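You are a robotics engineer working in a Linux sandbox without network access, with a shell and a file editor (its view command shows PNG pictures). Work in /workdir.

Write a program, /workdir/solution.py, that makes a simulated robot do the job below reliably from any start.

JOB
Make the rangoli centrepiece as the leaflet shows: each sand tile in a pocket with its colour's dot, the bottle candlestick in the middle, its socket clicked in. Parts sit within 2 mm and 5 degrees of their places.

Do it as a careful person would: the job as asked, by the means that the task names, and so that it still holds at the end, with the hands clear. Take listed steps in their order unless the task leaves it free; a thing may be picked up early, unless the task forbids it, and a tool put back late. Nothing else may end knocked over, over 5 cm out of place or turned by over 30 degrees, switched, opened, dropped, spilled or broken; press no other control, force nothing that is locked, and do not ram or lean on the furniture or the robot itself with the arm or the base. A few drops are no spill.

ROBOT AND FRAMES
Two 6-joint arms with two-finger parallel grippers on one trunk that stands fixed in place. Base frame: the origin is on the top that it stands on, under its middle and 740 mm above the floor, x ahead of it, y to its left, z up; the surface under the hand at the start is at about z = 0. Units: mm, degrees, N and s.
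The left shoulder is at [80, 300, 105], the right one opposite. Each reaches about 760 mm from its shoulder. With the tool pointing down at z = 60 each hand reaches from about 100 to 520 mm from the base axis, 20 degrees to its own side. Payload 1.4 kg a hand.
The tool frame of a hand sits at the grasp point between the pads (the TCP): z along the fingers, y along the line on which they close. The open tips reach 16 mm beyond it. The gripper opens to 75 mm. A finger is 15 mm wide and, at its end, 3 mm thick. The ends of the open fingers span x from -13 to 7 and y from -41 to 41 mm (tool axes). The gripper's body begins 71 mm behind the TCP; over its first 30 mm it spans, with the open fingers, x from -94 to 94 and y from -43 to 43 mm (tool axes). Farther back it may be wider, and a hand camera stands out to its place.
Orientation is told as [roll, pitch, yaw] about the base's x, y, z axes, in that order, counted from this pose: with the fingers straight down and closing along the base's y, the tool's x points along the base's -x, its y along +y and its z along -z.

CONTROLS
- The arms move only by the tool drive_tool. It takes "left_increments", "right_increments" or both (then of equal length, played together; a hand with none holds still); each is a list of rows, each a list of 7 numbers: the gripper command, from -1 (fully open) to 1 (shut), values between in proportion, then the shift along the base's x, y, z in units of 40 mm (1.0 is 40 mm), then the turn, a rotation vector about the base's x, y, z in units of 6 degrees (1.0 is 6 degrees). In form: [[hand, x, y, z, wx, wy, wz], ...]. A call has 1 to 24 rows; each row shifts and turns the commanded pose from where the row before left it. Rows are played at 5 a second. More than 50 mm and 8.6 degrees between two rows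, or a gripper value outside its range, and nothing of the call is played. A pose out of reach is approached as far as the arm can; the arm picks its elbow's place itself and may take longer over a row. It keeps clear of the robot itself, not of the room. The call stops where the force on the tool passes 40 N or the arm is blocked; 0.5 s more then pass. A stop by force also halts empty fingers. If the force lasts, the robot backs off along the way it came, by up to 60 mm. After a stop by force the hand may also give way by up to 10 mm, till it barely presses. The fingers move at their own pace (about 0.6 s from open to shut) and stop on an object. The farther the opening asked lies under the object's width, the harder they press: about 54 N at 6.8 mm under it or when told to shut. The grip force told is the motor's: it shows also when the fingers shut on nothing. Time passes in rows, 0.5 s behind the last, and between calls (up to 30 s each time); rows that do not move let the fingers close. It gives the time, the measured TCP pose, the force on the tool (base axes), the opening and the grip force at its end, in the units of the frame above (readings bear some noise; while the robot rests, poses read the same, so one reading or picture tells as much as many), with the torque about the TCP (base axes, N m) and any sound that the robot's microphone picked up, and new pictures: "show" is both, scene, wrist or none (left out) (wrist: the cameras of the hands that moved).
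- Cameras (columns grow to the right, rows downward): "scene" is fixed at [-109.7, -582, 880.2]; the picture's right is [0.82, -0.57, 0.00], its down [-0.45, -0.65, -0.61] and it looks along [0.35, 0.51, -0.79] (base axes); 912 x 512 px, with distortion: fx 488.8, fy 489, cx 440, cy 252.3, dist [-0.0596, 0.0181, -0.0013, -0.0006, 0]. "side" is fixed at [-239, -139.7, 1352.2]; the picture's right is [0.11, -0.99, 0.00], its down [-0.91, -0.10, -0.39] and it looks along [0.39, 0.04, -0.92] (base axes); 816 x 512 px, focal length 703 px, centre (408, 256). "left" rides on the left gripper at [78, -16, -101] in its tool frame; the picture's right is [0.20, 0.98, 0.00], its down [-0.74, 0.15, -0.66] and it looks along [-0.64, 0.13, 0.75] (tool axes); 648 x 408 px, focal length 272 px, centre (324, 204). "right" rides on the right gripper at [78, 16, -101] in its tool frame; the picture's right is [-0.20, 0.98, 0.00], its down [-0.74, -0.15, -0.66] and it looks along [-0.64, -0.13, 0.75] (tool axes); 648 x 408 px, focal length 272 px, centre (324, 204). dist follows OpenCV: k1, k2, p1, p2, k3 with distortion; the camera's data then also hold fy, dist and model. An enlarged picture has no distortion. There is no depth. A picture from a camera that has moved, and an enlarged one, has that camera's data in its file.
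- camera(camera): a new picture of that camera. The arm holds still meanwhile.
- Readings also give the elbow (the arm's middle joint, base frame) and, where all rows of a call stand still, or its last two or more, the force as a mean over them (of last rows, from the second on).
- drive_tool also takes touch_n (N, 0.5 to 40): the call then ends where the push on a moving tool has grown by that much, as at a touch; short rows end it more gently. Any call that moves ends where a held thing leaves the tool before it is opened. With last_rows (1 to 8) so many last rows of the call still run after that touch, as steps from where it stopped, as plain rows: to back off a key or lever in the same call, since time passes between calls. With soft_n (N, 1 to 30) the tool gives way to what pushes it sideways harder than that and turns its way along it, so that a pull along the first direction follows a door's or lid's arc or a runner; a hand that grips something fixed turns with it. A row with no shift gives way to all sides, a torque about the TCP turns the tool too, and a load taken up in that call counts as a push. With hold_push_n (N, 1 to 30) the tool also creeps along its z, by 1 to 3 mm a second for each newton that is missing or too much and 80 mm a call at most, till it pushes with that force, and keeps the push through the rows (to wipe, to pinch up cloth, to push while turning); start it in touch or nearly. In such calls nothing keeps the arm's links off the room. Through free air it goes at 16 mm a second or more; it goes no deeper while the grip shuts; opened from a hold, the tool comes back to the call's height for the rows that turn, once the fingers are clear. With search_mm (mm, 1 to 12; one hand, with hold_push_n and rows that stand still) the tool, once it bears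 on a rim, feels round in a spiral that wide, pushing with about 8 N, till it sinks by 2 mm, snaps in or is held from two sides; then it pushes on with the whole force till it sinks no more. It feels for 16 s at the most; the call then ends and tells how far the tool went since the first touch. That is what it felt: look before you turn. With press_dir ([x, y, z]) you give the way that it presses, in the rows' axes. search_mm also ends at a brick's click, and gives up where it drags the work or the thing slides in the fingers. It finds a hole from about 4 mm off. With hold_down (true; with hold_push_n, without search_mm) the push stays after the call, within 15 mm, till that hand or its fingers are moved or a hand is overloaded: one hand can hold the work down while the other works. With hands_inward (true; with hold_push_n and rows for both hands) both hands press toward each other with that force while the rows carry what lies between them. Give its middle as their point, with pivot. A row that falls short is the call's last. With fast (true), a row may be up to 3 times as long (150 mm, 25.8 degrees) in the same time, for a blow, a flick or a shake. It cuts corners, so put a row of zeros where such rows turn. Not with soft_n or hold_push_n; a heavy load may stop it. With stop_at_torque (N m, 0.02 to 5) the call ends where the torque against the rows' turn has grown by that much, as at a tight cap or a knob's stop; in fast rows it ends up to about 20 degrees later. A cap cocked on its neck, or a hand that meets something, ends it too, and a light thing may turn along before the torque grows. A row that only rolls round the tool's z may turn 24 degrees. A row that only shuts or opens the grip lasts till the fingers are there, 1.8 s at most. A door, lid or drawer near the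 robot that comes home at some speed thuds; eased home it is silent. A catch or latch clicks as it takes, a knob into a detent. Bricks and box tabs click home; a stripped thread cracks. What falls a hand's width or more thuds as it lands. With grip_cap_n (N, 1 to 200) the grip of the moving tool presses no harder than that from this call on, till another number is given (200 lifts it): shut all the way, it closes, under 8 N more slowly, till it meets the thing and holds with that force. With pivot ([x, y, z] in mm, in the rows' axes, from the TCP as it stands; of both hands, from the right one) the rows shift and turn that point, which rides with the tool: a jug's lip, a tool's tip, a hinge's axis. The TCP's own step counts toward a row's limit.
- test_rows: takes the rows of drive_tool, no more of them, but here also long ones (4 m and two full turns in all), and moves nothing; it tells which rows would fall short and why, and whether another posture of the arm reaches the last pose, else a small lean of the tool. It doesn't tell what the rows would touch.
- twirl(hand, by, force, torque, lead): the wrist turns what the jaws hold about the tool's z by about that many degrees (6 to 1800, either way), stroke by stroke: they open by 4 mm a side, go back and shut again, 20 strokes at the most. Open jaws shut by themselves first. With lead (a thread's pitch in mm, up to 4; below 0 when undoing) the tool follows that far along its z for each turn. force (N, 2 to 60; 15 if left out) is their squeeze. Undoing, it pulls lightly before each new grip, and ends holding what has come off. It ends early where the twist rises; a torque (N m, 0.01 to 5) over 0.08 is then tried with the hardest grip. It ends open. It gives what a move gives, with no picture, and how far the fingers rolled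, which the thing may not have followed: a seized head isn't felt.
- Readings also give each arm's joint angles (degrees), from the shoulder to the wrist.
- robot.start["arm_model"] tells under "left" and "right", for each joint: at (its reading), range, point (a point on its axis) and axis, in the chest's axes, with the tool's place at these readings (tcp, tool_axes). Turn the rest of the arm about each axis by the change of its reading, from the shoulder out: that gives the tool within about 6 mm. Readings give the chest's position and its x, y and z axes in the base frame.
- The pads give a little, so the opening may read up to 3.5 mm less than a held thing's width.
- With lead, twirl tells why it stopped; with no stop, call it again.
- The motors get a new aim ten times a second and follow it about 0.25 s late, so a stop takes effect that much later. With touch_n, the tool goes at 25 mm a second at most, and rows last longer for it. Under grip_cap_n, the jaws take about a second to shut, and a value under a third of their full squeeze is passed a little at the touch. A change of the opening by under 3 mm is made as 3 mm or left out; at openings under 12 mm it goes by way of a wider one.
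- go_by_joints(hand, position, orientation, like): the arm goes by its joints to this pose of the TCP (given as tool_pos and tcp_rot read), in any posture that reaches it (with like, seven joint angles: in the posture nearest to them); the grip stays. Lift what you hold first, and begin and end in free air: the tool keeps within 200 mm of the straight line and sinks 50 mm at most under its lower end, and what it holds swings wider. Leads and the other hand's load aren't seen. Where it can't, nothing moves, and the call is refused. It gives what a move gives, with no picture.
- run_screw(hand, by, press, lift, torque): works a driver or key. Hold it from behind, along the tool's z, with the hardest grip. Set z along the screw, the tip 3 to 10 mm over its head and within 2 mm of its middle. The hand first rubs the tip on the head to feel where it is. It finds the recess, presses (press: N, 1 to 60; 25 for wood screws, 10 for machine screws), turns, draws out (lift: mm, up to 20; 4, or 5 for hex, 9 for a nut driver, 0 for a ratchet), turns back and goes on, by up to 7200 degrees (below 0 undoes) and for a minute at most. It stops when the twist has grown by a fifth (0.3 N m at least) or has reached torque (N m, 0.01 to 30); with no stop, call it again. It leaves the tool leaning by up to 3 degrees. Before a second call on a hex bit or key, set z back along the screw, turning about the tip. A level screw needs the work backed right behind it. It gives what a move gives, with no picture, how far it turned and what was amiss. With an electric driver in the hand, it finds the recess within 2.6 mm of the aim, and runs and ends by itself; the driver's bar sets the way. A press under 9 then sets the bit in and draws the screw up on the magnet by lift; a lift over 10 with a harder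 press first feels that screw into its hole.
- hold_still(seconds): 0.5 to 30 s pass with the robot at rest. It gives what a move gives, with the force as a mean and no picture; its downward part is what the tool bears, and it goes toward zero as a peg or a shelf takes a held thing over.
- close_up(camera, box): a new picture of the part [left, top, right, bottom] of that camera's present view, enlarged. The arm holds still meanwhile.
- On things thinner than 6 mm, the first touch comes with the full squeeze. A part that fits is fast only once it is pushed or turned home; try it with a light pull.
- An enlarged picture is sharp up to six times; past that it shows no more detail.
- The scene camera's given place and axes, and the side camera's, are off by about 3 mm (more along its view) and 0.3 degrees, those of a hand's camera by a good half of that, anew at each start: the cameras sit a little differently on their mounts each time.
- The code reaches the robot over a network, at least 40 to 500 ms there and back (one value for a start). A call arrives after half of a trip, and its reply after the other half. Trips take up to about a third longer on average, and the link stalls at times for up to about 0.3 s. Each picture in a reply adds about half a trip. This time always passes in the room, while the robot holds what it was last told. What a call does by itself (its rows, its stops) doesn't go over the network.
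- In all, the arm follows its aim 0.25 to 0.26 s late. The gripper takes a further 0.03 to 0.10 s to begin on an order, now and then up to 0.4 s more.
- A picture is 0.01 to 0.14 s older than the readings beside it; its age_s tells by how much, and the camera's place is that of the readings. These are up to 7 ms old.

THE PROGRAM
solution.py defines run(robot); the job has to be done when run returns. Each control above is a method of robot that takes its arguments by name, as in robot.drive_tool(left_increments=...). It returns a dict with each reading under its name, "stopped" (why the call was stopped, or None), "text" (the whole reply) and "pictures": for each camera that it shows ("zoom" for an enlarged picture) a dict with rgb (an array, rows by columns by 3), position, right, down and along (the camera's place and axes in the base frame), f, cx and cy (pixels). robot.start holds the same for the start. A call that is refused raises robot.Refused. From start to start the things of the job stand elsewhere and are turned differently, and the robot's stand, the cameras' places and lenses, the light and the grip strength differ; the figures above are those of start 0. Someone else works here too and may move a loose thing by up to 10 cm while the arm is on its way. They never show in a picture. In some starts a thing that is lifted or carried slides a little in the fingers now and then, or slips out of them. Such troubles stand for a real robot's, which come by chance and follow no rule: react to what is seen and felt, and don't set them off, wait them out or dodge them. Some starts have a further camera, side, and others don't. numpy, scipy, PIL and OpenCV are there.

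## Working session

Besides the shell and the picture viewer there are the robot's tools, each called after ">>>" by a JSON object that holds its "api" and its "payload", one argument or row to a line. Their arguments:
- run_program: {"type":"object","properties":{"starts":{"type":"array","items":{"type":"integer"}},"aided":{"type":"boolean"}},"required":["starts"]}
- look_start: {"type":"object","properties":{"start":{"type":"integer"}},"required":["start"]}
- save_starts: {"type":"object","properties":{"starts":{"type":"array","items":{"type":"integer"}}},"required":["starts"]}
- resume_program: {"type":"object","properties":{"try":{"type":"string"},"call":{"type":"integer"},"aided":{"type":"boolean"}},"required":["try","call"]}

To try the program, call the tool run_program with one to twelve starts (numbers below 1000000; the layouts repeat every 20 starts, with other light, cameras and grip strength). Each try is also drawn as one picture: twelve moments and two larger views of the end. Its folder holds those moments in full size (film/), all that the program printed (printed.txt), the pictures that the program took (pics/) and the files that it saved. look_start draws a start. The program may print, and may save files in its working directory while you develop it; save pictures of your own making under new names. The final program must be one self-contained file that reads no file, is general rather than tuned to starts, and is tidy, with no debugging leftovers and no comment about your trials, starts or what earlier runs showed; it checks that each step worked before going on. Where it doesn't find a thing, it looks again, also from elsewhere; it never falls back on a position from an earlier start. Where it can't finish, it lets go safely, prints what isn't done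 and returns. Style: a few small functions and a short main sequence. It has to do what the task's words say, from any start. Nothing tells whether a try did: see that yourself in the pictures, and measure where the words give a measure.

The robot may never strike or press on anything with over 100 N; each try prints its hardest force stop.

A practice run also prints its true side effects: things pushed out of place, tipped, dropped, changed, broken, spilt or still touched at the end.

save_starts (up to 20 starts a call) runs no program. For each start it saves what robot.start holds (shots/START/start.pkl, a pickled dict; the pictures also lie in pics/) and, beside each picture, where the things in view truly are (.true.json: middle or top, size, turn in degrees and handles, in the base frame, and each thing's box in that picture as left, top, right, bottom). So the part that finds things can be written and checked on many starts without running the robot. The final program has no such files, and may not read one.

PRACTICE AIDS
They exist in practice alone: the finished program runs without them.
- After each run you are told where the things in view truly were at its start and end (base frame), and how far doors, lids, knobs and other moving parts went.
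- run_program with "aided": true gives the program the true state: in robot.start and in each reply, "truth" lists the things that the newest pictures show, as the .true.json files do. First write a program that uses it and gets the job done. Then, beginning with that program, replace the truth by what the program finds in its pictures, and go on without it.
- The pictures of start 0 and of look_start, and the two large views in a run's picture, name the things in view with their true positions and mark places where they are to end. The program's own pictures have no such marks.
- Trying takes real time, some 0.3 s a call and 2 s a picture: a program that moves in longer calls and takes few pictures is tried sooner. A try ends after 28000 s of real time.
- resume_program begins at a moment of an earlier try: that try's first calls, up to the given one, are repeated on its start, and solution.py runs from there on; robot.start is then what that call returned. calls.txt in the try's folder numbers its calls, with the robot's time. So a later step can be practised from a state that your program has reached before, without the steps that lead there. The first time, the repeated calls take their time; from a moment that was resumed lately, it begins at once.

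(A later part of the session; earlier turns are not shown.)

```bash
cd /workdir/dev; ls; wc -l p[0-9]_*.py; cat p1_geom.py p2_vis.py
```

```text
__pycache__
c1.py
c2.py
cal005.pkl
cal005b.pkl
cal9_4.pkl
cases.pkl
cases.py
ed.py
exp1.py
guard.pkl
guard2.pkl
io_.py
kin.py
lean.py
m1.py
m2.py
m3.py
m4.py
m5.py
m6.py
m7.py
m8.py
main.py
mk.py
off.py
old_p7.txt
opt_survey.py
p1_geom.py
p2_vis.py
p3_parts.py
p4_find.py
p5_arm.py
p6_plan.py
p7_job.py
p9_dev.py
parts2.pkl
r_a.pkl
r_b.pkl
r_new.pkl
r_old.pkl
refine.py
res0.py
resume.py
show.py
sim.py
surv.pkl
surv2.pkl
t1.py
t10.py
t11.py
t12.py
t13.py
t14.py
t15.py
t16.py
t17.py
t18.py
t19.py
t2.py
t20.py
t21.py
t22.py
t23.py
t24.py
t25.py
t26.py
t27.py
t28.py
t29.py
t3.py
t30.py
t31.py
t32.py
t33.py
t34.py
t35.py
t36.py
t37.py
t38.py
t39.py
t4.py
t40.py
t5.py
t6.py
t7.py
t8.py
t9.py
views.pkl
vis.py
  137 p1_geom.py
  164 p2_vis.py
  169 p3_parts.py
  208 p4_find.py
  150 p5_arm.py
   73 p6_plan.py
  500 p7_job.py
   29 p9_dev.py
 1430 total
"""Build the rangoli centrepiece: tiles into their pockets, then the bottle candlestick.

The slate's printed dots calibrate both arms and their hand cameras. Every part is found by colour,
measured by its edges before the grasp and again in the fingers, and checked once it is let go.
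Units are mm, degrees and N; poses are 4 x 4 matrices.
"""
from contextlib import suppress
from functools import cache, cached_property
from itertools import product
from types import SimpleNamespace

import cv2
import numpy as np
from numpy.linalg import inv, norm
from scipy.optimize import least_squares
from scipy.spatial import ConvexHull, cKDTree

cv2.setNumThreads(1)


class Trouble(Exception):
    """A step did not work."""


# ---------------------------------------------------------------- poses

def sin(angle):
    return np.sin(np.radians(angle))


def cos(angle):
    return np.cos(np.radians(angle))


def bearing(x, y):
    return np.degrees(np.arctan2(y, x))


def pose(x=0, y=0, z=0, rx=0, ry=0, rz=0):
    """A shift and a rotation vector."""
    T = np.eye(4)
    T[:3, :3] = cv2.Rodrigues(np.radians([rx, ry, rz], dtype=float))[0]
    T[:3, 3] = x, y, z
    return T


def between(A, B):
    """The shift and the rotation vector from A to B, in the axes that both are given in."""
    R = B[:3, :3] @ A[:3, :3].T
    axis = np.array([R[2, 1] - R[1, 2], R[0, 2] - R[2, 0], R[1, 0] - R[0, 1]]) / 2
    return np.r_[B[:3, 3] - A[:3, 3], axis * bearing((np.trace(R) - 1) / 2, norm(axis)) / (norm(axis) + 1e-12)]


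def moved(T, step):
    """T shifted and turned about its own origin; undoes between()."""
    out = pose(0, 0, 0, *step[3:]) @ T
    out[:3, 3] = T[:3, 3] + step[:3]
    return out


def apply(T, points):
    return np.asarray(points, float) @ T[:3, :3].T + T[:3, 3]


def heading(T):
    return bearing(T[0, 0], T[1, 0])


def tilt(T):
    return bearing(T[2, 2], norm(T[:2, 2]))


# ---------------------------------------------------------------- the arms

SIDE = {"left": -1, "right": 1}
UPPER_ARM, FOREARM, FOREARM_BEND, WRIST, WRIST_TO_TCP = 264.05, 252.25, 13.77, 74.0, np.array([44.0, 0, 166.3])
JOINT_LOW, JOINT_HIGH = np.array([-145, -86, 4, -87.5, -86, -117]), np.array([145, 116, 173, 87.5, 86, 117])
FINGERS_DOWN = pose(ry=180)
# Mean and spread of an arm's errors: base place and tilt, joint zeros, sag, camera mount, play of the first joint.
ERROR_MEAN = np.array([0] * 11 + [0.45, 0.9, 1.1, 1.5] + [0] * 6 + [0.11])
ERROR_SPREAD = np.array([5] * 3 + [1] * 2 + [2] * 6 + [0.3, 0.5, 0.4, 0.8] + [2] * 3 + [0.2] * 3 + [0.05])


def arm_base(hand):
    return np.array([60, -300 * SIDE[hand], 105])


def links(hand, q):
    """Poses of the elbow, the wrist and the tool for six joint angles."""
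    elbow = pose(*arm_base(hand), rz=q[0]) @ pose(20, ry=q[1]) @ pose(z=UPPER_ARM, ry=q[2] - FOREARM_BEND)
    wrist = elbow @ pose(z=FOREARM, ry=q[3] + FOREARM_BEND)
    return elbow, wrist, wrist @ pose(z=WRIST, rx=q[4]) @ pose(rz=q[5]) @ pose(*WRIST_TO_TCP)


def joints(hand, T):
    """Joint angles for a tool pose; out of reach they break the elbow's limit."""
    x, y, z = apply(T, -WRIST_TO_TCP) - arm_base(hand)
    swing = bearing(x, y)
    R = pose(rz=-swing) @ T
    pitch = bearing(R[2, 2], R[0, 2]) % 360
    out, up = np.hypot(x, y) - 20 - WRIST * sin(pitch), z - WRIST * cos(pitch)
    fold = (out ** 2 + up ** 2 - UPPER_ARM ** 2 - FOREARM ** 2) / (2 * UPPER_ARM * FOREARM)
    fold = np.degrees(np.arccos(np.clip(fold, -1, 1))) if fold < 0.98 else -30
    shoulder = bearing(up, out) - bearing(UPPER_ARM + FOREARM * cos(fold), FOREARM * sin(fold))
    elbow = fold + FOREARM_BEND
    return np.array([swing, shoulder, elbow, pitch - shoulder - elbow,
                     -np.degrees(np.arcsin(R[1, 2])), bearing(R[1, 1], R[1, 0])])


def leeway(q):
    """Degrees left to the nearest joint limit."""
    return min((q - JOINT_LOW).min(), (JOINT_HIGH - q).min())


def balls(hand, q):
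    """Balls (x, y, z, radius) that cover an arm: eight up to the elbow, five on the forearm, three on the hand."""
    base, (elbow, wrist, tool) = pose(*arm_base(hand), rz=q[0]), links(hand, q)
    middles = [apply(base, [(0, 0, -60), (0, 0, 0)]), np.linspace(apply(base, [20, 0, 0]), elbow[:3, 3], 7)[:-1],
               np.linspace(elbow[:3, 3], wrist[:3, 3], 5), apply(wrist, [-80, 0, WRIST]),
               apply(tool, [(-37, 0, -51), (78, 17 * SIDE[hand], -120)])]
    return np.c_[np.vstack(middles), [52] * 2 + [36] * 6 + [58] * 5 + [48, 76, 30]]


def gap(some, others):
    return (norm(some[:, None, :3] - others[:, :3], axis=2) - some[:, 3:] - others[:, 3]).min()


def true_tool(hand, errors, q, play=0):
    """Where the tool really is when the motors read q."""
    elbow = UPPER_ARM * sin(q[1])
    forearm = FOREARM * sin(q[1] + q[2] - FOREARM_BEND)
    grip = (WRIST + 56 * cos(q[4])) * sin(q[1:4].sum()) + 9 * cos(q[5]) * cos(q[1:4].sum())
    load = np.array([(3.5 * elbow + 2.2 * forearm + grip) / 1000, (2.2 * forearm + grip) / 1000, grip / 200,
                     0.28 * sin(q[4]) * cos(q[1:4].sum())])
    T = links(hand, q + errors[5:11] + np.r_[errors[21] * play, errors[11:15] * load, 0])[2]
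    return pose(*arm_base(hand)) @ pose(*errors[:5]) @ pose(*-arm_base(hand)) @ T


# ---------------------------------------------------------------- pictures

# Greenness, warmth and brightness, each from and to, with the table's green as the standard.
COLOURS = {"green": (0.14, 0.5, -0.2, 0.25, 60, 999), "white": (-0.13, 0.12, -0.12, 0.2, 165, 999),
           "cream": (-0.1, 0.24, 0.13, 0.52, 110, 999), "red": (-1.1, -0.42, 0.45, 1, 55, 999),
           "blue": (-1, -0.1, -1, -0.4, 25, 999), "yellow": (0.25, 1, 0.45, 1, 115, 999),
           "orange": (-0.42, 0.15, 0.35, 1, 70, 999), "brass": (-0.3, 0.55, 0.45, 1, 30, 225),
           "wood": (-0.05, 0.1, 0.42, 0.72, 80, 999), "shade": (-0.05, 0.05, 0, 0.35, 90, 999)}


def bits_of(names):
    return sum(1 << k for k, colour in enumerate(COLOURS) if colour in names.split())


class View:
    """A hand camera's picture; its pose follows the arm's calibration."""

    def __init__(self, arm, picture):
        self.arm, self.rgb, self.width, self.play = arm, picture["rgb"], arm.width, arm.play
        self.f, self.centre = picture["f"], np.array([picture["cx"], picture["cy"]]) - 0.5
        self.q = joints(arm.hand, camera_pose(picture) @ inv(arm.mount))
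        self.update()

    def update(self):
        self.tool = true_tool(self.arm.hand, self.arm.errors, self.q, self.play)
        self.T = self.tool @ self.arm.mount @ pose(*self.arm.errors[15:21])

    @cached_property
    def colours(self):
        return colour_bits(balanced(self))

    def mask(self, colours):
        return (self.colours & bits_of(colours) > 0).astype(np.uint8)

    def pixels(self, points):
        P = apply(inv(self.T), points)
        return P[..., :2] / np.maximum(P[..., 2:], 1) * self.f + self.centre

    def scale(self, points):
        """Pixels per mm at these points."""
        return self.f / np.maximum(apply(inv(self.T), points)[..., 2], 1)

    def ground(self, pixels, z):
        ray = np.insert((pixels - self.centre) / self.f, 2, 1, axis=-1) @ self.T[:3, :3].T
        return self.T[:3, 3] + ray * (z - self.T[2, 3]) / np.minimum(ray[..., 2:], -0.05)

    def contains(self, pixels, border=0):
        return ((pixels >= border) & (pixels <= np.array(self.rgb.shape[1::-1]) - 1 - border)).all(-1)


def camera_pose(picture):
    T = np.eye(4)
    T[:3] = np.transpose([picture[key] for key in ("right", "down", "along", "position")])
    return T


def sample(image, pixels):
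    flat = np.clip(pixels, -9, 9999).reshape(len(pixels), -1, 2).astype(np.float32)
    return cv2.remap(image, flat, None, cv2.INTER_LINEAR).reshape(pixels.shape[:-1] + image.shape[2:])


# ---------------------------------------------------------------- the slate (its frame is on its top face)

SLATE_TOP, SLATE_RADIUS, POCKET_DEPTH = 20, 124, 6
DOTS = np.array([(r * cos(a + turn), r * sin(a + turn), z, size) for turn in range(0, 360, 60) for r, a, z, size in [
    (74, 0, -6.1, 6.5), (95, 30, -6.1, 6.5), (40, 30, 0, 1.5), (48, 30, 0, 2.1), (58, 30, 0, 2.9), (113, 0, 0, 3.4),
    (115, 8, 0, 2.5), (115, -8, 0, 2.5), (117, 15, 0, 1.7), (117, -15, 0, 1.7)]])


def bright_dots(view):
    """Middle and radius, in pixels, of each small bright ellipse."""
    grey = cv2.GaussianBlur(view.rgb.max(2).astype(np.float32), (0, 0), 0.6)
    grey -= cv2.morphologyEx(grey, cv2.MORPH_OPEN, np.ones((int(view.f / 7),) * 2, np.uint8))
    found = []
    for level in (45, 85):
        _, labels, boxes, _ = cv2.connectedComponentsWithStats((grey > level).astype(np.uint8), connectivity=4)
        for label, (x, y, w, h, area) in enumerate(boxes):
            if 3 < area and w * h < 2.5 * area and max(w, h) < view.f / 6 and view.contains(
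                    np.array([[x, y], [x + w, y + h]]), 2).all():
                crop = np.s_[y - 1:y + h + 1, x - 1:x + w + 1]
                own = (labels[crop] == label).astype(np.uint8)
                weight = np.clip((grey[crop] / np.percentile(grey[crop][own > 0], 80) - 0.25) / 0.55, 0, 1)
                m = cv2.moments((weight * cv2.dilate(own, None)).astype(np.float32))
                dot = x - 1 + m["m10"] / m["m00"], y - 1 + m["m01"] / m["m00"], np.sqrt(m["m00"] / np.pi)
                is_ellipse = m["m00"] ** 2 > 10.5 * np.sqrt(max(m["mu20"] * m["mu02"] - m["mu11"] ** 2, 0))
                if is_ellipse and all(np.hypot(dot[0] - u, dot[1] - v) > 2 for u, v, _ in found):
                    found.append(dot)
    return np.reshape(found, (-1, 3))


def dot_radius(view, points, size):
    """Pixels that a level dot's radius comes to."""
    ray = view.T[:3, 3] - points
    return size * view.scale(points) ** 1.5 * np.sqrt(np.abs(ray[:, 2]) / view.f)


def slate_guesses(view, dots):
    """Likely slate poses, by a vote of the dots."""
    points = view.ground(dots[:, :2], SLATE_TOP)
    size = dots[:, 2] / dot_radius(view, points, 1)
    i, j = np.nonzero((np.abs(np.log(size[:, None] / DOTS[:, 3])) < 0.4) & (norm(points, axis=1) < 800)[:, None])
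    votes = []
    for turn, scale in product(range(0, 60, 2) if len(i) else (), (0.9, 1, 1.1)):
        middles = points[i, :2] - scale * apply(pose(rz=turn), DOTS[j, :3])[:, :2]
        count = cKDTree(middles).query_ball_point(middles, 4, return_length=True)
        votes.append((count.max(), *middles[count.argmax()], turn, scale))
    eye = view.T[:3, 3]
    return [pose(*eye + ([x, y, SLATE_TOP] - eye) / scale, rz=turn) for _, x, y, turn, scale in sorted(votes)[:-5:-1]]


def match_slate(views, dots, S, reaches):
    """Refine the slate's pose on ever nearer dots; gives the number of dots matched and the pose."""
    start = S
    for reach in reaches:
        pairs = []
        for view, seen in zip(views, dots):
            points = apply(S, DOTS[:, :3])
            miss, k = cKDTree(seen[:, :2]).query(view.pixels(points))
            ratio = seen[k, 2] / (dot_radius(view, points, DOTS[:, 3]) + 0.3)
            good = (miss < reach * view.scale(points) + 0.4) & (ratio > 0.6) & (ratio < 1.5)
            pairs.append((view, DOTS[good, :3], seen[k[good], :2]))
        count = sum(len(model) for _, model, _ in pairs)
        if count < 6:
            return 0, start
        S = moved(start, least_squares(lambda x: np.concatenate(
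            [(view.pixels(apply(moved(start, x), model)) - seen).ravel() for view, model, seen in pairs]
            + [x * 0.03]), between(start, S), loss="cauchy", f_scale=0.3 * max(1, reach), xtol=1e-3).x)
    return count, S


def see_slate(views, expected=None):
    """The slate's pose as these pictures (all from one place) show it, or None."""
    dots = [np.vstack([bright_dots(view), [-99, -99, 1]]) for view in views]
    count, S = (0, None) if expected is None else match_slate(views, dots, expected, (3, 2, 1, 0.5, 0.4))
    if count < 12:
        fits = [match_slate(views, dots, guess, (5, 4, 3, 2, 1, 0.5)) for guess in slate_guesses(views[0], dots[0])]
        count, S = max([(count + 2, S)] * (count > 0) + [fit for fit in fits if fit[0] > 13] + [(0, None)],
                       key=lambda fit: fit[0])
    if count < 10 or tilt(S) > 12:
        return None
    return S if expected is None else S @ pose(rz=60 * round((heading(expected) - heading(S)) / 60))


def calibrate(arms, sightings, S):
    """Fit the arms' errors and the slate's place to the sightings (view, slate in camera); gives the slate's pose."""
    def misfit(x):
        for arm, errors in zip(arms, x[3:].reshape(len(arms), -1)):
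            arm.errors = ERROR_MEAN + ERROR_SPREAD * errors
        slate, out = pose(x[0], x[1], SLATE_TOP, rz=x[2]), [x[3:]]
        for view, seen in sightings:
            view.update()
            out.append(between(slate, view.T @ seen) / [0.5, 0.5, 0.5, 0.12, 0.12, 0.12] * 200 / max(200, seen[2, 3]))
        return np.concatenate(out)

    x = np.r_[S[:2, 3], heading(S), np.ravel([(arm.errors - ERROR_MEAN) / ERROR_SPREAD for arm in arms])]
    x = least_squares(misfit, x, max_nfev=8, ftol=1e-2, method="trf", x_scale="jac").x
    x = least_squares(misfit, x, loss="soft_l1", f_scale=2, max_nfev=8, ftol=1e-2, x_scale="jac").x
    residues = np.abs(misfit(x))
    log('cal', len(sightings), F(residues[:len(x) - 3].max(), 1), F(np.sort(residues[len(x) - 3:].reshape(-1, 6).max(1))[-4:], 1))
    if residues[:len(x) - 3].max() > 4.5 or (residues[len(x) - 3:].reshape(-1, 6).max(1) > 8).sum() > 2:
        raise Trouble("the slate has not stood still")
    return pose(x[0], x[1], SLATE_TOP, rz=x[2])
```

```bash
cd /workdir/dev; cat p3_parts.py p4_find.py
```

```text
# ---------------------------------------------------------------- shapes

class Shape:
    """An outline swept along a profile of (scale, height, colour from there on), from the foot up the outside."""

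    def __init__(self, outline, profile):
        colours = np.array([step[2] for step in profile[:-1]])
        self.outline, self.bits = np.array(outline, float), np.array([bits_of(names) for names in colours])
        scale, z = np.array([step[:2] for step in profile], float).T
        V = self.corners = np.array([np.insert(self.outline * s, 2, h, axis=1) for s, h in zip(scale, z)])
        W = self.next = np.roll(V, -1, axis=1)
        self.normals = np.cross(W[1:] - V[:-1], V[1:] - W[:-1])
        self.triangles = np.concatenate([np.stack(t, 2).reshape(-1, 3, 3) for t in (
            (V[:-1], W[:-1], W[1:]), (V[:-1], W[1:], V[1:]))])
        bend, named = np.diff(bearing(np.diff(scale), np.diff(z))), colours != ""
        self.drawn = (cos(bend) < 0.8) | (colours[1:] != colours[:-1]) & named[1:] & named[:-1]
        self.height, self.skin = z.max(), np.vstack([V, (V + W) / 2])[:, ::1 + len(outline) // 12].reshape(-1, 3)

    def facing(self, T, eye):
        return ((apply(inv(T), eye) - self.corners[:-1]) * self.normals).sum(2) > 0

    def patch(self, T, eye, colours):
        """Corners of the faces of these colours that face the eye."""
        faces = self.facing(T, eye) & (self.bits & bits_of(colours) > 0)[:, None]
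        return apply(T, np.vstack([V[rings][faces] for V in (self.corners, self.next) for rings in np.s_[:-1, 1:]]))

    def edges(self, T, eye):
        """Points along the creases and outlines that face the eye, their directions, and the colours to each side."""
        V, W, front = apply(T, self.corners), apply(T, self.next), self.facing(T, eye)
        around = (front[1:] != front[:-1]) | (front[1:] & self.drawn[:, None])
        upward = front != np.roll(front, 1, axis=1)
        a, b = np.vstack([V[1:-1][around], V[:-1][upward]]), np.vstack([W[1:-1][around], V[1:][upward]])
        counts = np.round(norm(b - a, axis=1) / 1.5).astype(int)
        share = np.concatenate([(np.arange(n) + 0.5) / max(n, 1) for n in counts])
        a, along = np.repeat(a, counts, 0), np.repeat(b - a, counts, 0)
        bits = self.bits[:, None] * front
        sides = np.vstack([np.dstack([bits[:-1], bits[1:]])[around], np.dstack([bits, np.roll(bits, 1, 1)])[upward]])
        return a + share[:, None] * along, along / norm(along, axis=1, keepdims=True), np.repeat(sides, counts, 0)


def prism(outline, height):
    return Shape(outline, [(0, 0, ""), (1, 0, ""), (1, height, ""), (0, height, "")])


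CIRCLE = [(cos(a), sin(a)) for a in range(0, 360, 10)]
PETAL = [(-27.7, 0), (-8, -12), (6, -15), (17, -11.3), (27.9, 0), (17, 11.3), (6, 15), (-8, 12)]
DIAMOND = [(-19.8, 0), (0, -12), (19.8, 0), (0, 12)]
TILES = {"yellow petal": PETAL, "red petal": PETAL, "white diamond": DIAMOND, "blue diamond": DIAMOND}
SHAPES = {kind: Shape(outline, [(0, 0, ""), (0.9, 0, "foot"), (1, 1.5, "wood"), (1, 9, kind.replace("white", "white shade")),
                                (1, 18, kind.replace("white", "white shade")), (0, 18, "")]) for kind, outline in TILES.items()}
PROFILES = {
    "bottle": [(0, 0, ""), (23, 0, ""), (26.3, 4, "glass"), (26.9, 12, "blue"), (26.9, 30, "band"), (26.9, 36, "red"),
               (26.9, 58, "band"), (26.9, 64, "yellow brass"), (26.9, 86, "brass orange"), (24, 99, "brass orange"), (19.7, 105.5, ""),
               (14.3, 110.5, ""), (12.8, 115, "glass"), (13.2, 122, "blue"), (13, 136, "glass"), (12.1, 137.5, ""),
               (13.5, 144, ""), (12.6, 150, ""), (9.5, 150, ""), (9.5, 125, "")],
    "ring": [(16.6, 0, ""), (21, 0, ""), (23.2, 1.5, "orange"), (23.2, 10.3, "wood"), (21.4, 12.1, "orange"),
             (16.9, 12.1, "wood"), (15.5, 10.7, ""), (15.5, 0.8, ""), (16.6, 0, ""), (21, 0, "")],
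    "socket": [(0, 0, ""), (7.5, 0, ""), (8.7, 3, ""), (8.7, 12, ""), (17, 12, "brass"), (17, 16, "brass"),
               (13, 16, "brass"), (13, 36.8, "brass"), (11.7, 38, "brass"), (10.4, 36.8, ""), (10.4, 18, ""), (0, 18, "")],
    "dish": [(15, 0, ""), (25.5, 0, ""), (28, 2, ""), (28, 11, "white"), (26.3, 11, "white"), (26.3, 3, "white"),
             (13.4, 3, ""), (13.4, 1, ""), (15, 0, ""), (25.5, 0, "")],
    "candle": [(0, 0, ""), (8.8, 0, ""), (10, 1.7, ""), (10, 12, "cream white wood"), (10, 74.6, "cream white"), (0, 74.6, "")]}
SHAPES.update({name: Shape(CIRCLE, profile) for name, profile in PROFILES.items()})


def hand_blocks(hand, width):
    """The hand as blocks, each between two rectangles (x from, x to, y from, y to, z) in the tool's axes."""
    levels = [(-5, 3, 16), (-18, 7, 0), (-48, 19, -32), (-88, 32, -50)]
    fingers = [[(x, 7, side * width / 2, side * (width / 2 + thick), z) for x, thick, z in pair]
               for side in (-1, 1) for pair in zip(levels, levels[1:])]
    half, y = max(48, width / 2 + 32), 16 * SIDE[hand]
    boxes = [(-94, 7, -half, half, -57, -85), (-94, -15, -30, 30, -85, -170), (62, 94, y - 22, y + 22, -86, -135)]
    return fingers + [[(*box[:4], z) for z in box[4:]] for box in boxes]


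def block_points(block, across, along):
    return np.array([(x, y, z) for x0, x1, y0, y1, z in np.linspace(*block, 2 + (block[0][4] - block[1][4]) // along)
                     for x in np.linspace(x0, x1, 2 + int((x1 - x0) / across))
                     for y in np.linspace(y0, y1, 2 + int(abs(y1 - y0) / across))])


@cache
def hand_points(hand, width):
    return np.vstack([block_points(block, 14, 4 if k < 6 else 14) for k, block in enumerate(hand_blocks(hand, width))])


@cache
def finger_triangles(hand, width):
    blocks = [block_points(block, 999, 999) for block in hand_blocks(hand, width)[:7]]
    return np.concatenate([corners[ConvexHull(corners).simplices] for corners in blocks])


def triangles_of(solids):
    """Each solid is a shape and its pose."""
    return np.concatenate([apply(T, shape.triangles) for shape, T in solids])


def hidden(points, eye, triangles):
    """Which points the triangles hide from the eye."""
    triangles = (triangles - eye)[np.abs(np.linalg.det(triangles - eye)) > 1]
    a, b, c = ((points - eye).astype(np.float32) @ m.T for m in inv(triangles).astype(np.float32).transpose(2, 0, 1))
    return ((a > 0) & (b > 0) & (c > 0) & (a + b + c > 1 + 1 / norm(points - eye, axis=1, keepdims=True))).any(1)


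def in_sight(view, points, solids):
    """Which points are in the picture and hidden neither by the solids nor by the camera's own fingers."""
    fingers = apply(view.tool, finger_triangles(view.arm.hand, round(view.width - 0.5)))
    clear = view.contains(view.pixels(points), 4)
    if clear.any():
        clear[clear] = ~hidden(points[clear], view.T[:3, 3], np.vstack([fingers, triangles_of(solids)]))
    return clear


# ---------------------------------------------------------------- measuring a part by its edges

def edge_clues(view, shape, T, reach, others):
    """For each visible edge point: how a step of the pose moves it, and where (mm) and how clearly edges cross it."""
    points, along, sides = shape.edges(T, view.T[:3, 3])
    keep = in_sight(view, points, [(shape, T), *others])
    if keep.sum() < 3:
        return np.zeros((0, 6)), np.zeros((0, 4)), np.zeros((0, 4)), np.zeros((0, 1))
    points, along, sides = points[keep], along[keep], sides[keep].T[..., None]
    pixels, scale = view.pixels(points), view.scale(points)[:, None]
    along = view.pixels(points + along) - pixels
    across = along[:, ::-1] * [1, -1] / (norm(along, axis=1, keepdims=True) + 1e-9)
    own = apply(inv(T), points)
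    slopes = np.transpose([((view.pixels(apply(moved(T, step), own)) - pixels) * across).sum(1)
                           for step in np.eye(6) / 10]) * 10 / scale
    grain = max(0.12, 0.6 / scale.mean())
    offsets = np.arange(-reach - 4 * grain, reach + 4 * grain, grain)
    image = cv2.medianBlur(view.rgb, int(1.4 * scale.mean()) | 1).astype(np.float32)
    image = cv2.GaussianBlur(image, (0, 0), grain * scale.mean())
    strip = sum(sample(image, (pixels + k * along)[:, None] + (across * scale)[:, None] * offsets[:, None])
                for k in np.linspace(-1.2, 1.2, 7)) / 7
    contrast = norm(strip[:, 2:] - strip[:, :-2], axis=2) / np.sqrt(strip[:, 1:-1].mean(2) + 20)
    left, mid, right = contrast[:, :-2], contrast[:, 1:-1], contrast[:, 2:]
    places = offsets[2:-2] + grain * np.clip((right - left) / (4 * mid - 2 * left - 2 * right + 1e-9), -0.5, 0.5)
    strength = np.where((mid >= left) & (mid > right), np.minimum(mid, 4) ** 2, 0)
    strength *= mid / (cv2.dilate(mid, np.ones((1, 7))) + 1e-9)
    colours = colour_bits(strip * view.arm.gain, 0.12)
    fitting = ((sides == 0) | (sides & [colours[:, :-4], colours[:, 4:]] > 0)).all(0) & (strength > 0)
    strength *= np.where(fitting | ~fitting.any(1, keepdims=True), 1, 0.05)
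    best = np.argsort(-strength + np.abs(places) / 10, axis=1)[:, :4]
    return slopes, np.take_along_axis(places, best, 1), np.take_along_axis(strength, best, 1), grain + 0 * scale


def fit_edges(views, shape, T, spread, reach=3, others=()):
    """The pose that fits the edges best, mostly within spread of T, and the share of its edges that were found."""
    start, stiffness = T, 1 / np.square(spread)
    for reach, tries in ((reach, 60), (1.5, 12), (1.2, 1)):
        slopes, places, strength, grain = map(np.concatenate, zip(
            *[edge_clues(view, shape, T, reach, others) for view in views]))
        if len(slopes) < 12:
            return start, 0
        steps = np.random.default_rng(0).normal(size=(tries, 6)) * np.minimum(spread, reach / 2) * np.linspace(
            0, 2, tries)[:, None]
        for blur in np.geomspace(reach / 4, 0.12, 10):
            variance, strain = blur ** 2 + grain ** 2, 4 + (steps - between(T, start)) ** 2 @ stiffness
            weight = strength * np.exp(-0.5 * (places - (steps @ slopes.T)[..., None]) ** 2 / variance)
            support, pull = weight.sum(2), stiffness * 10 / strain[:, None] * len(slopes) / 20
            weight /= (support[..., None] + 1) * variance
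            H = slopes.T * weight.sum(2)[:, None] @ slopes + pull[:, None] * np.eye(6)
            g = (weight * places).sum(2) @ slopes + pull * between(T, start)
            steps = np.linalg.solve(H, g[..., None])[..., 0]
        best = np.argmax(20 * np.log1p(support).mean(1) - 5 * np.log(strain))
        T = moved(T, steps[best])
    return T, (support[best] > 0.7).mean()


# ---------------------------------------------------------------- finding parts by their colours

TABLE_GREEN = np.array([160, 185, 157])
# The colours whose blobs give a part away, the big parts first.
KEYS = [("bottle", "red"), ("bottle", "red yellow brass"), ("dish", "white"), ("ring", "orange"),
        *[(kind, kind.split()[0]) for kind in TILES], ("candle", "cream white"), ("socket", "brass")]


def tints(rgb):
    r, g, b = np.moveaxis(rgb, -1, 0)
    brightness = np.maximum(np.maximum(r, g), b) + 1
    return (2 * g - r - b) / brightness, (r - b) / brightness, brightness


def colour_bits(rgb, slack=0):
    """For each pixel, one bit for each colour that it may have."""
    green, warm, bright = tints(rgb.astype(np.float32))
    return sum(((green > a - slack) & (green < b + slack) & (warm > c - slack) & (warm < d + slack)
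                & (bright > e * (1 - 4 * slack)) & (bright < f * (1 + slack))).astype(np.uint16) << k
               for k, (a, b, c, d, e, f) in enumerate(COLOURS.values()))


def balanced(view):
    """The picture with the table's green brought to the standard."""
    rgb = cv2.GaussianBlur(view.rgb.astype(np.float32), (0, 0), 0.7)
    green, warm, bright = tints(rgb)
    table = (green > 0.15) & (warm < 0.35) & (warm < green) & (bright > 90)
    if table.sum() > 1000:
        view.arm.gain = TABLE_GREEN / np.median(rgb[table], axis=0)
    return rgb * view.arm.gain


def outline_of(pixels):
    """The convex outline of the pixels, its area and its middle."""
    hull = cv2.convexHull(np.float32(pixels))
    m = cv2.moments(hull)
    return hull, m["m00"], np.array([m["m10"], m["m01"]]) / (m["m00"] + 1e-9)


def blobs(view, colours):
    mask = cv2.morphologyEx(view.mask(colours), cv2.MORPH_CLOSE, np.ones((5, 5) if " " in colours else (1, 1)))
    contours = cv2.findContours(cv2.morphologyEx(mask, cv2.MORPH_OPEN, np.ones((3, 3))), cv2.RETR_EXTERNAL,
                                cv2.CHAIN_APPROX_SIMPLE)[0]
    return [outline_of(np.vstack([c[:, 0] + nudge for nudge in product((-0.4, 0.4), repeat=2)])) for c in contours]


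def lay_on_blob(view, kind, colours, T, blob):
    """Slide a part, resting as T, under a blob; gives how well their outlines agree and the pose."""
    hull, area, middle = blob
    T, shape = T.copy(), SHAPES[kind]
    height = T[2, 3] + T[2, 2] * shape.height / 2
    T[:2, 3] = view.ground(middle, height)[:2] - T[:2, 2] * shape.height / 2
    for _ in range(3):
        points = shape.patch(T, view.T[:3, 3], colours)
        model, size, centre = outline_of(view.pixels(points)) if len(points) else (None, 0, None)
        if not 0.4 < size / area < 2.5:
            return 0, T
        T[:3, 3] += view.ground(middle, height) - view.ground(centre, height)
    shared = cv2.intersectConvexConvex(hull, model + np.float32(middle - centre))[0]
    return shared / (area + size - shared), T


def rest_poses(kind):
    return [pose(rz=turn) for turn in range(0, {"petal": 360, "diamond": 180}.get(kind.split()[-1], 1), 12)]


def colour_share(view, kind, T, others=()):
    """The share of the part's coloured faces that show their colour, or None where too little of it is in sight."""
    shape, eye = SHAPES[kind], view.T[:3, 3]
    telling = shape.bits & ~bits_of("wood shade")
    faces = shape.facing(T, eye) & (telling > 0)[:, None]
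    points = apply(T, (shape.corners[:-1] + shape.corners[1:] + shape.next[:-1] + shape.next[1:])[faces] / 4)
    weight = np.abs(((eye - points) * (shape.normals[faces] @ T[:3, :3].T)).sum(1))
    clear = in_sight(view, points, [(shape, T), *others])
    if weight[clear].sum() <= 0.5 * weight.sum():
        return None
    x, y = view.pixels(points[clear]).round().astype(int).T
    return np.average(view.colours[y, x] & telling[faces.nonzero()[0]][clear] > 0, weights=weight[clear])


def sightings_of(view, kind, colours, floor):
    """Where the blobs of these colours may be such a part, each with a score up to 1."""
    for blob in blobs(view, colours):
        place = view.ground(blob[2], SHAPES[kind].height / 3)
        if 80 < blob[1] / view.scale(place) ** 2 < 7000 and floor(place) is not None:
            fits = [lay_on_blob(view, kind, colours, pose(z=floor(place)) @ rest, blob) for rest in rest_poses(kind)]
            agreement, T = max(fits, key=lambda fit: fit[0])
            score = np.sqrt(agreement * (colour_share(view, kind, T) or 0)) if agreement > 0.55 else 0
            if score > 0.62:
                yield SimpleNamespace(kind=kind, T=T, score=score, view=view, spot=blob[2], place=None)


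def explains(part, sight):
    """Whether what was sighted is just this part again."""
    corners = apply(part.T, SHAPES[part.kind].skin)
    inside = cv2.pointPolygonTest(outline_of(sight.view.pixels(corners))[0], tuple(sight.spot), True)
    return inside > -2 or norm((middle_of(part) - middle_of(sight))[:2]) < 22


def confirm(sight, views, others):
    """Refine a sighted part's pose; gives how well all pictures that should show it bear it out, up to 1."""
    shape, shares = SHAPES[sight.kind], {view: colour_share(view, sight.kind, sight.T, others) for view in views}
    shown = sorted((view for view in views if shares[view] is not None), key=lambda view: -shares[view])
    if not shown:
        return 0
    sight.T = fit_edges(shown[:3], shape, sight.T, [4, 4, 0.1, 0.05, 0.05, 4], 3 + shape.height / 25, others)[0]
    better = shown[:(len(shown) * 2 + 2) // 3]
    detail = sum(view.scale(sight.T[:3, 3]) for view in better)
    return np.mean([colour_share(view, sight.kind, sight.T, others) or 0 for view in better]) * min(1, detail) ** 0.5


def middle_of(part):
    return apply(part.T, [0, 0, SHAPES[part.kind].height / 2])


# ---------------------------------------------------------------- a map of heights over the table

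CELL, MAP_CORNER, MAP_SIZE = 2, np.array([-200, -800]), np.array([480, 800])
MAP_POINTS = np.insert(np.moveaxis(np.indices(MAP_SIZE), 0, -1) * CELL + MAP_CORNER, 2, 0, axis=-1).astype(np.float32)
# Length and width of each tray, and its holder rings. The tall side with the label is the far one.
TRAYS = [(294, 259, []), (242, 220, [(-4, 3), (60, -56)])]
TRAY_FLOOR, TRAY_RIM, TRAY_WALL = 6, 12, 42


def cells(points):
    return tuple(np.clip(((points[..., :2] - MAP_CORNER) / CELL + 0.5).astype(int), 0, MAP_SIZE - 1).T)


def height_map(solids):
    """The height of the solids over each cell; what they overhang counts as filled."""
    slices = [apply(T, np.vstack(rings)) for shape, T in solids for rings in zip(shape.corners, shape.corners[1:])]
    heights = np.zeros(MAP_SIZE, np.float32)
    for points in sorted(slices, key=lambda points: points[:, 2].max()):
        outline = cv2.convexHull(np.column_stack(cells(points)[::-1]).astype(np.int32))
        cv2.fillConvexPoly(heights, outline, float(points[:, 2].max()))
    return heights


def convex(mask):
    """The cells within the convex outline of these."""
    filled = np.zeros(MAP_SIZE, np.uint8)
    return cv2.fillConvexPoly(filled, cv2.convexHull(cv2.findNonZero(mask)), 1) if mask.any() else filled


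def circle(x, y, radius):
    return np.array(CIRCLE) * radius + [x, y]


def rectangle(x0, x1, y0, y1):
    return [(x0, y0), (x1, y0), (x1, y1), (x0, y1)]


def ever_seen(views, colour):
    """The cells where some picture shows this colour on the table."""
    seen = np.zeros(MAP_SIZE, np.uint8)
    for view in views:
        seen |= sample(cv2.erode(view.mask(colour), None), view.pixels(MAP_POINTS))
    return seen


def find_tray(green, length, width):
    """The place of a rectangle of this size with the table's green round it; its far wall hides the green there."""
    best = []
    for turn in range(-35, 36):
        x, y, _ = np.moveaxis(apply(pose(rz=-turn), MAP_POINTS[:221, :221] - MAP_POINTS[110, 110]), -1, 0)
        outside = np.maximum(np.abs(x) - length / 2, np.abs(y) - width / 2) - 1.5
        fit = cv2.filter2D(green.astype(np.float32), -1, np.tanh(outside / 2) * (np.abs(outside) < 10) * (x < length / 2))
        best.append((fit.max(), *MAP_POINTS.reshape(-1, 3)[fit.argmax()], turn))
    return pose(*max(best)[1:4], rz=max(best)[4])


def furniture(green):
    """The trays and the robot's own feet, as solids."""
    solids = [(prism(circle(0, 0, 65), 600), pose())]
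    for hand in SIDE:
        feet = prism(circle(0, 0, 52), 150), prism(rectangle(-40, 40, -105, 105), 12)
        solids += [(shape, pose(*arm_base(hand)[:2])) for shape in feet]
    for length, width, holders in TRAYS:
        x, y, T = length / 2, width / 2, find_tray(green, length, width)
        solids += [(prism(rectangle(-x, x, -y, y), TRAY_FLOOR), T),
                   (prism(rectangle(-2.5, 2.5, -y, y), TRAY_WALL), T @ pose(x - 2.5)),
                   (prism(rectangle(-2.5, 2.5, -y, y), TRAY_RIM), T @ pose(2.5 - x))]
        solids += [(prism(rectangle(-x, x, -2.5, 2.5), TRAY_RIM), T @ pose(0, side * (y - 2.5))) for side in (-1, 1)]
        solids += [(prism(circle(0, 0, 15), 18), T @ pose(*at)) for at in holders]
    return solids


def leaflet_heights(views, bare):
    """The leaflet leans back from its lower edge, which is where white begins on cells never seen bare."""
    paper = ever_seen(views, "white") & ~bare & (np.abs(MAP_POINTS[..., 0] - 550) < 130)
    paper = convex(cv2.morphologyEx(paper, cv2.MORPH_OPEN, np.ones((15, 35))))
    return np.minimum(np.maximum.accumulate(paper).cumsum(0) * CELL * 2.1, 300)


class Room:
    """The heights with three ever wider margins round them."""

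    def __init__(self, heights):
        self.layers = [cv2.dilate(heights.astype(np.float32), cv2.getStructuringElement(cv2.MORPH_ELLIPSE, (n, n))) + up
                       for n, up in ((3, 0.5), (9, 7), (17, 15))]

    def crowding(self, points):
        """How many of the points strike something, and a price for coming near."""
        at = cells(points)
        hits, near, close_by = ((points[:, 2] < layer[at]).sum() for layer in self.layers)
        return hits, 3 * np.sqrt(hits) + np.sqrt(near) + 0.3 * np.sqrt(close_by)
```

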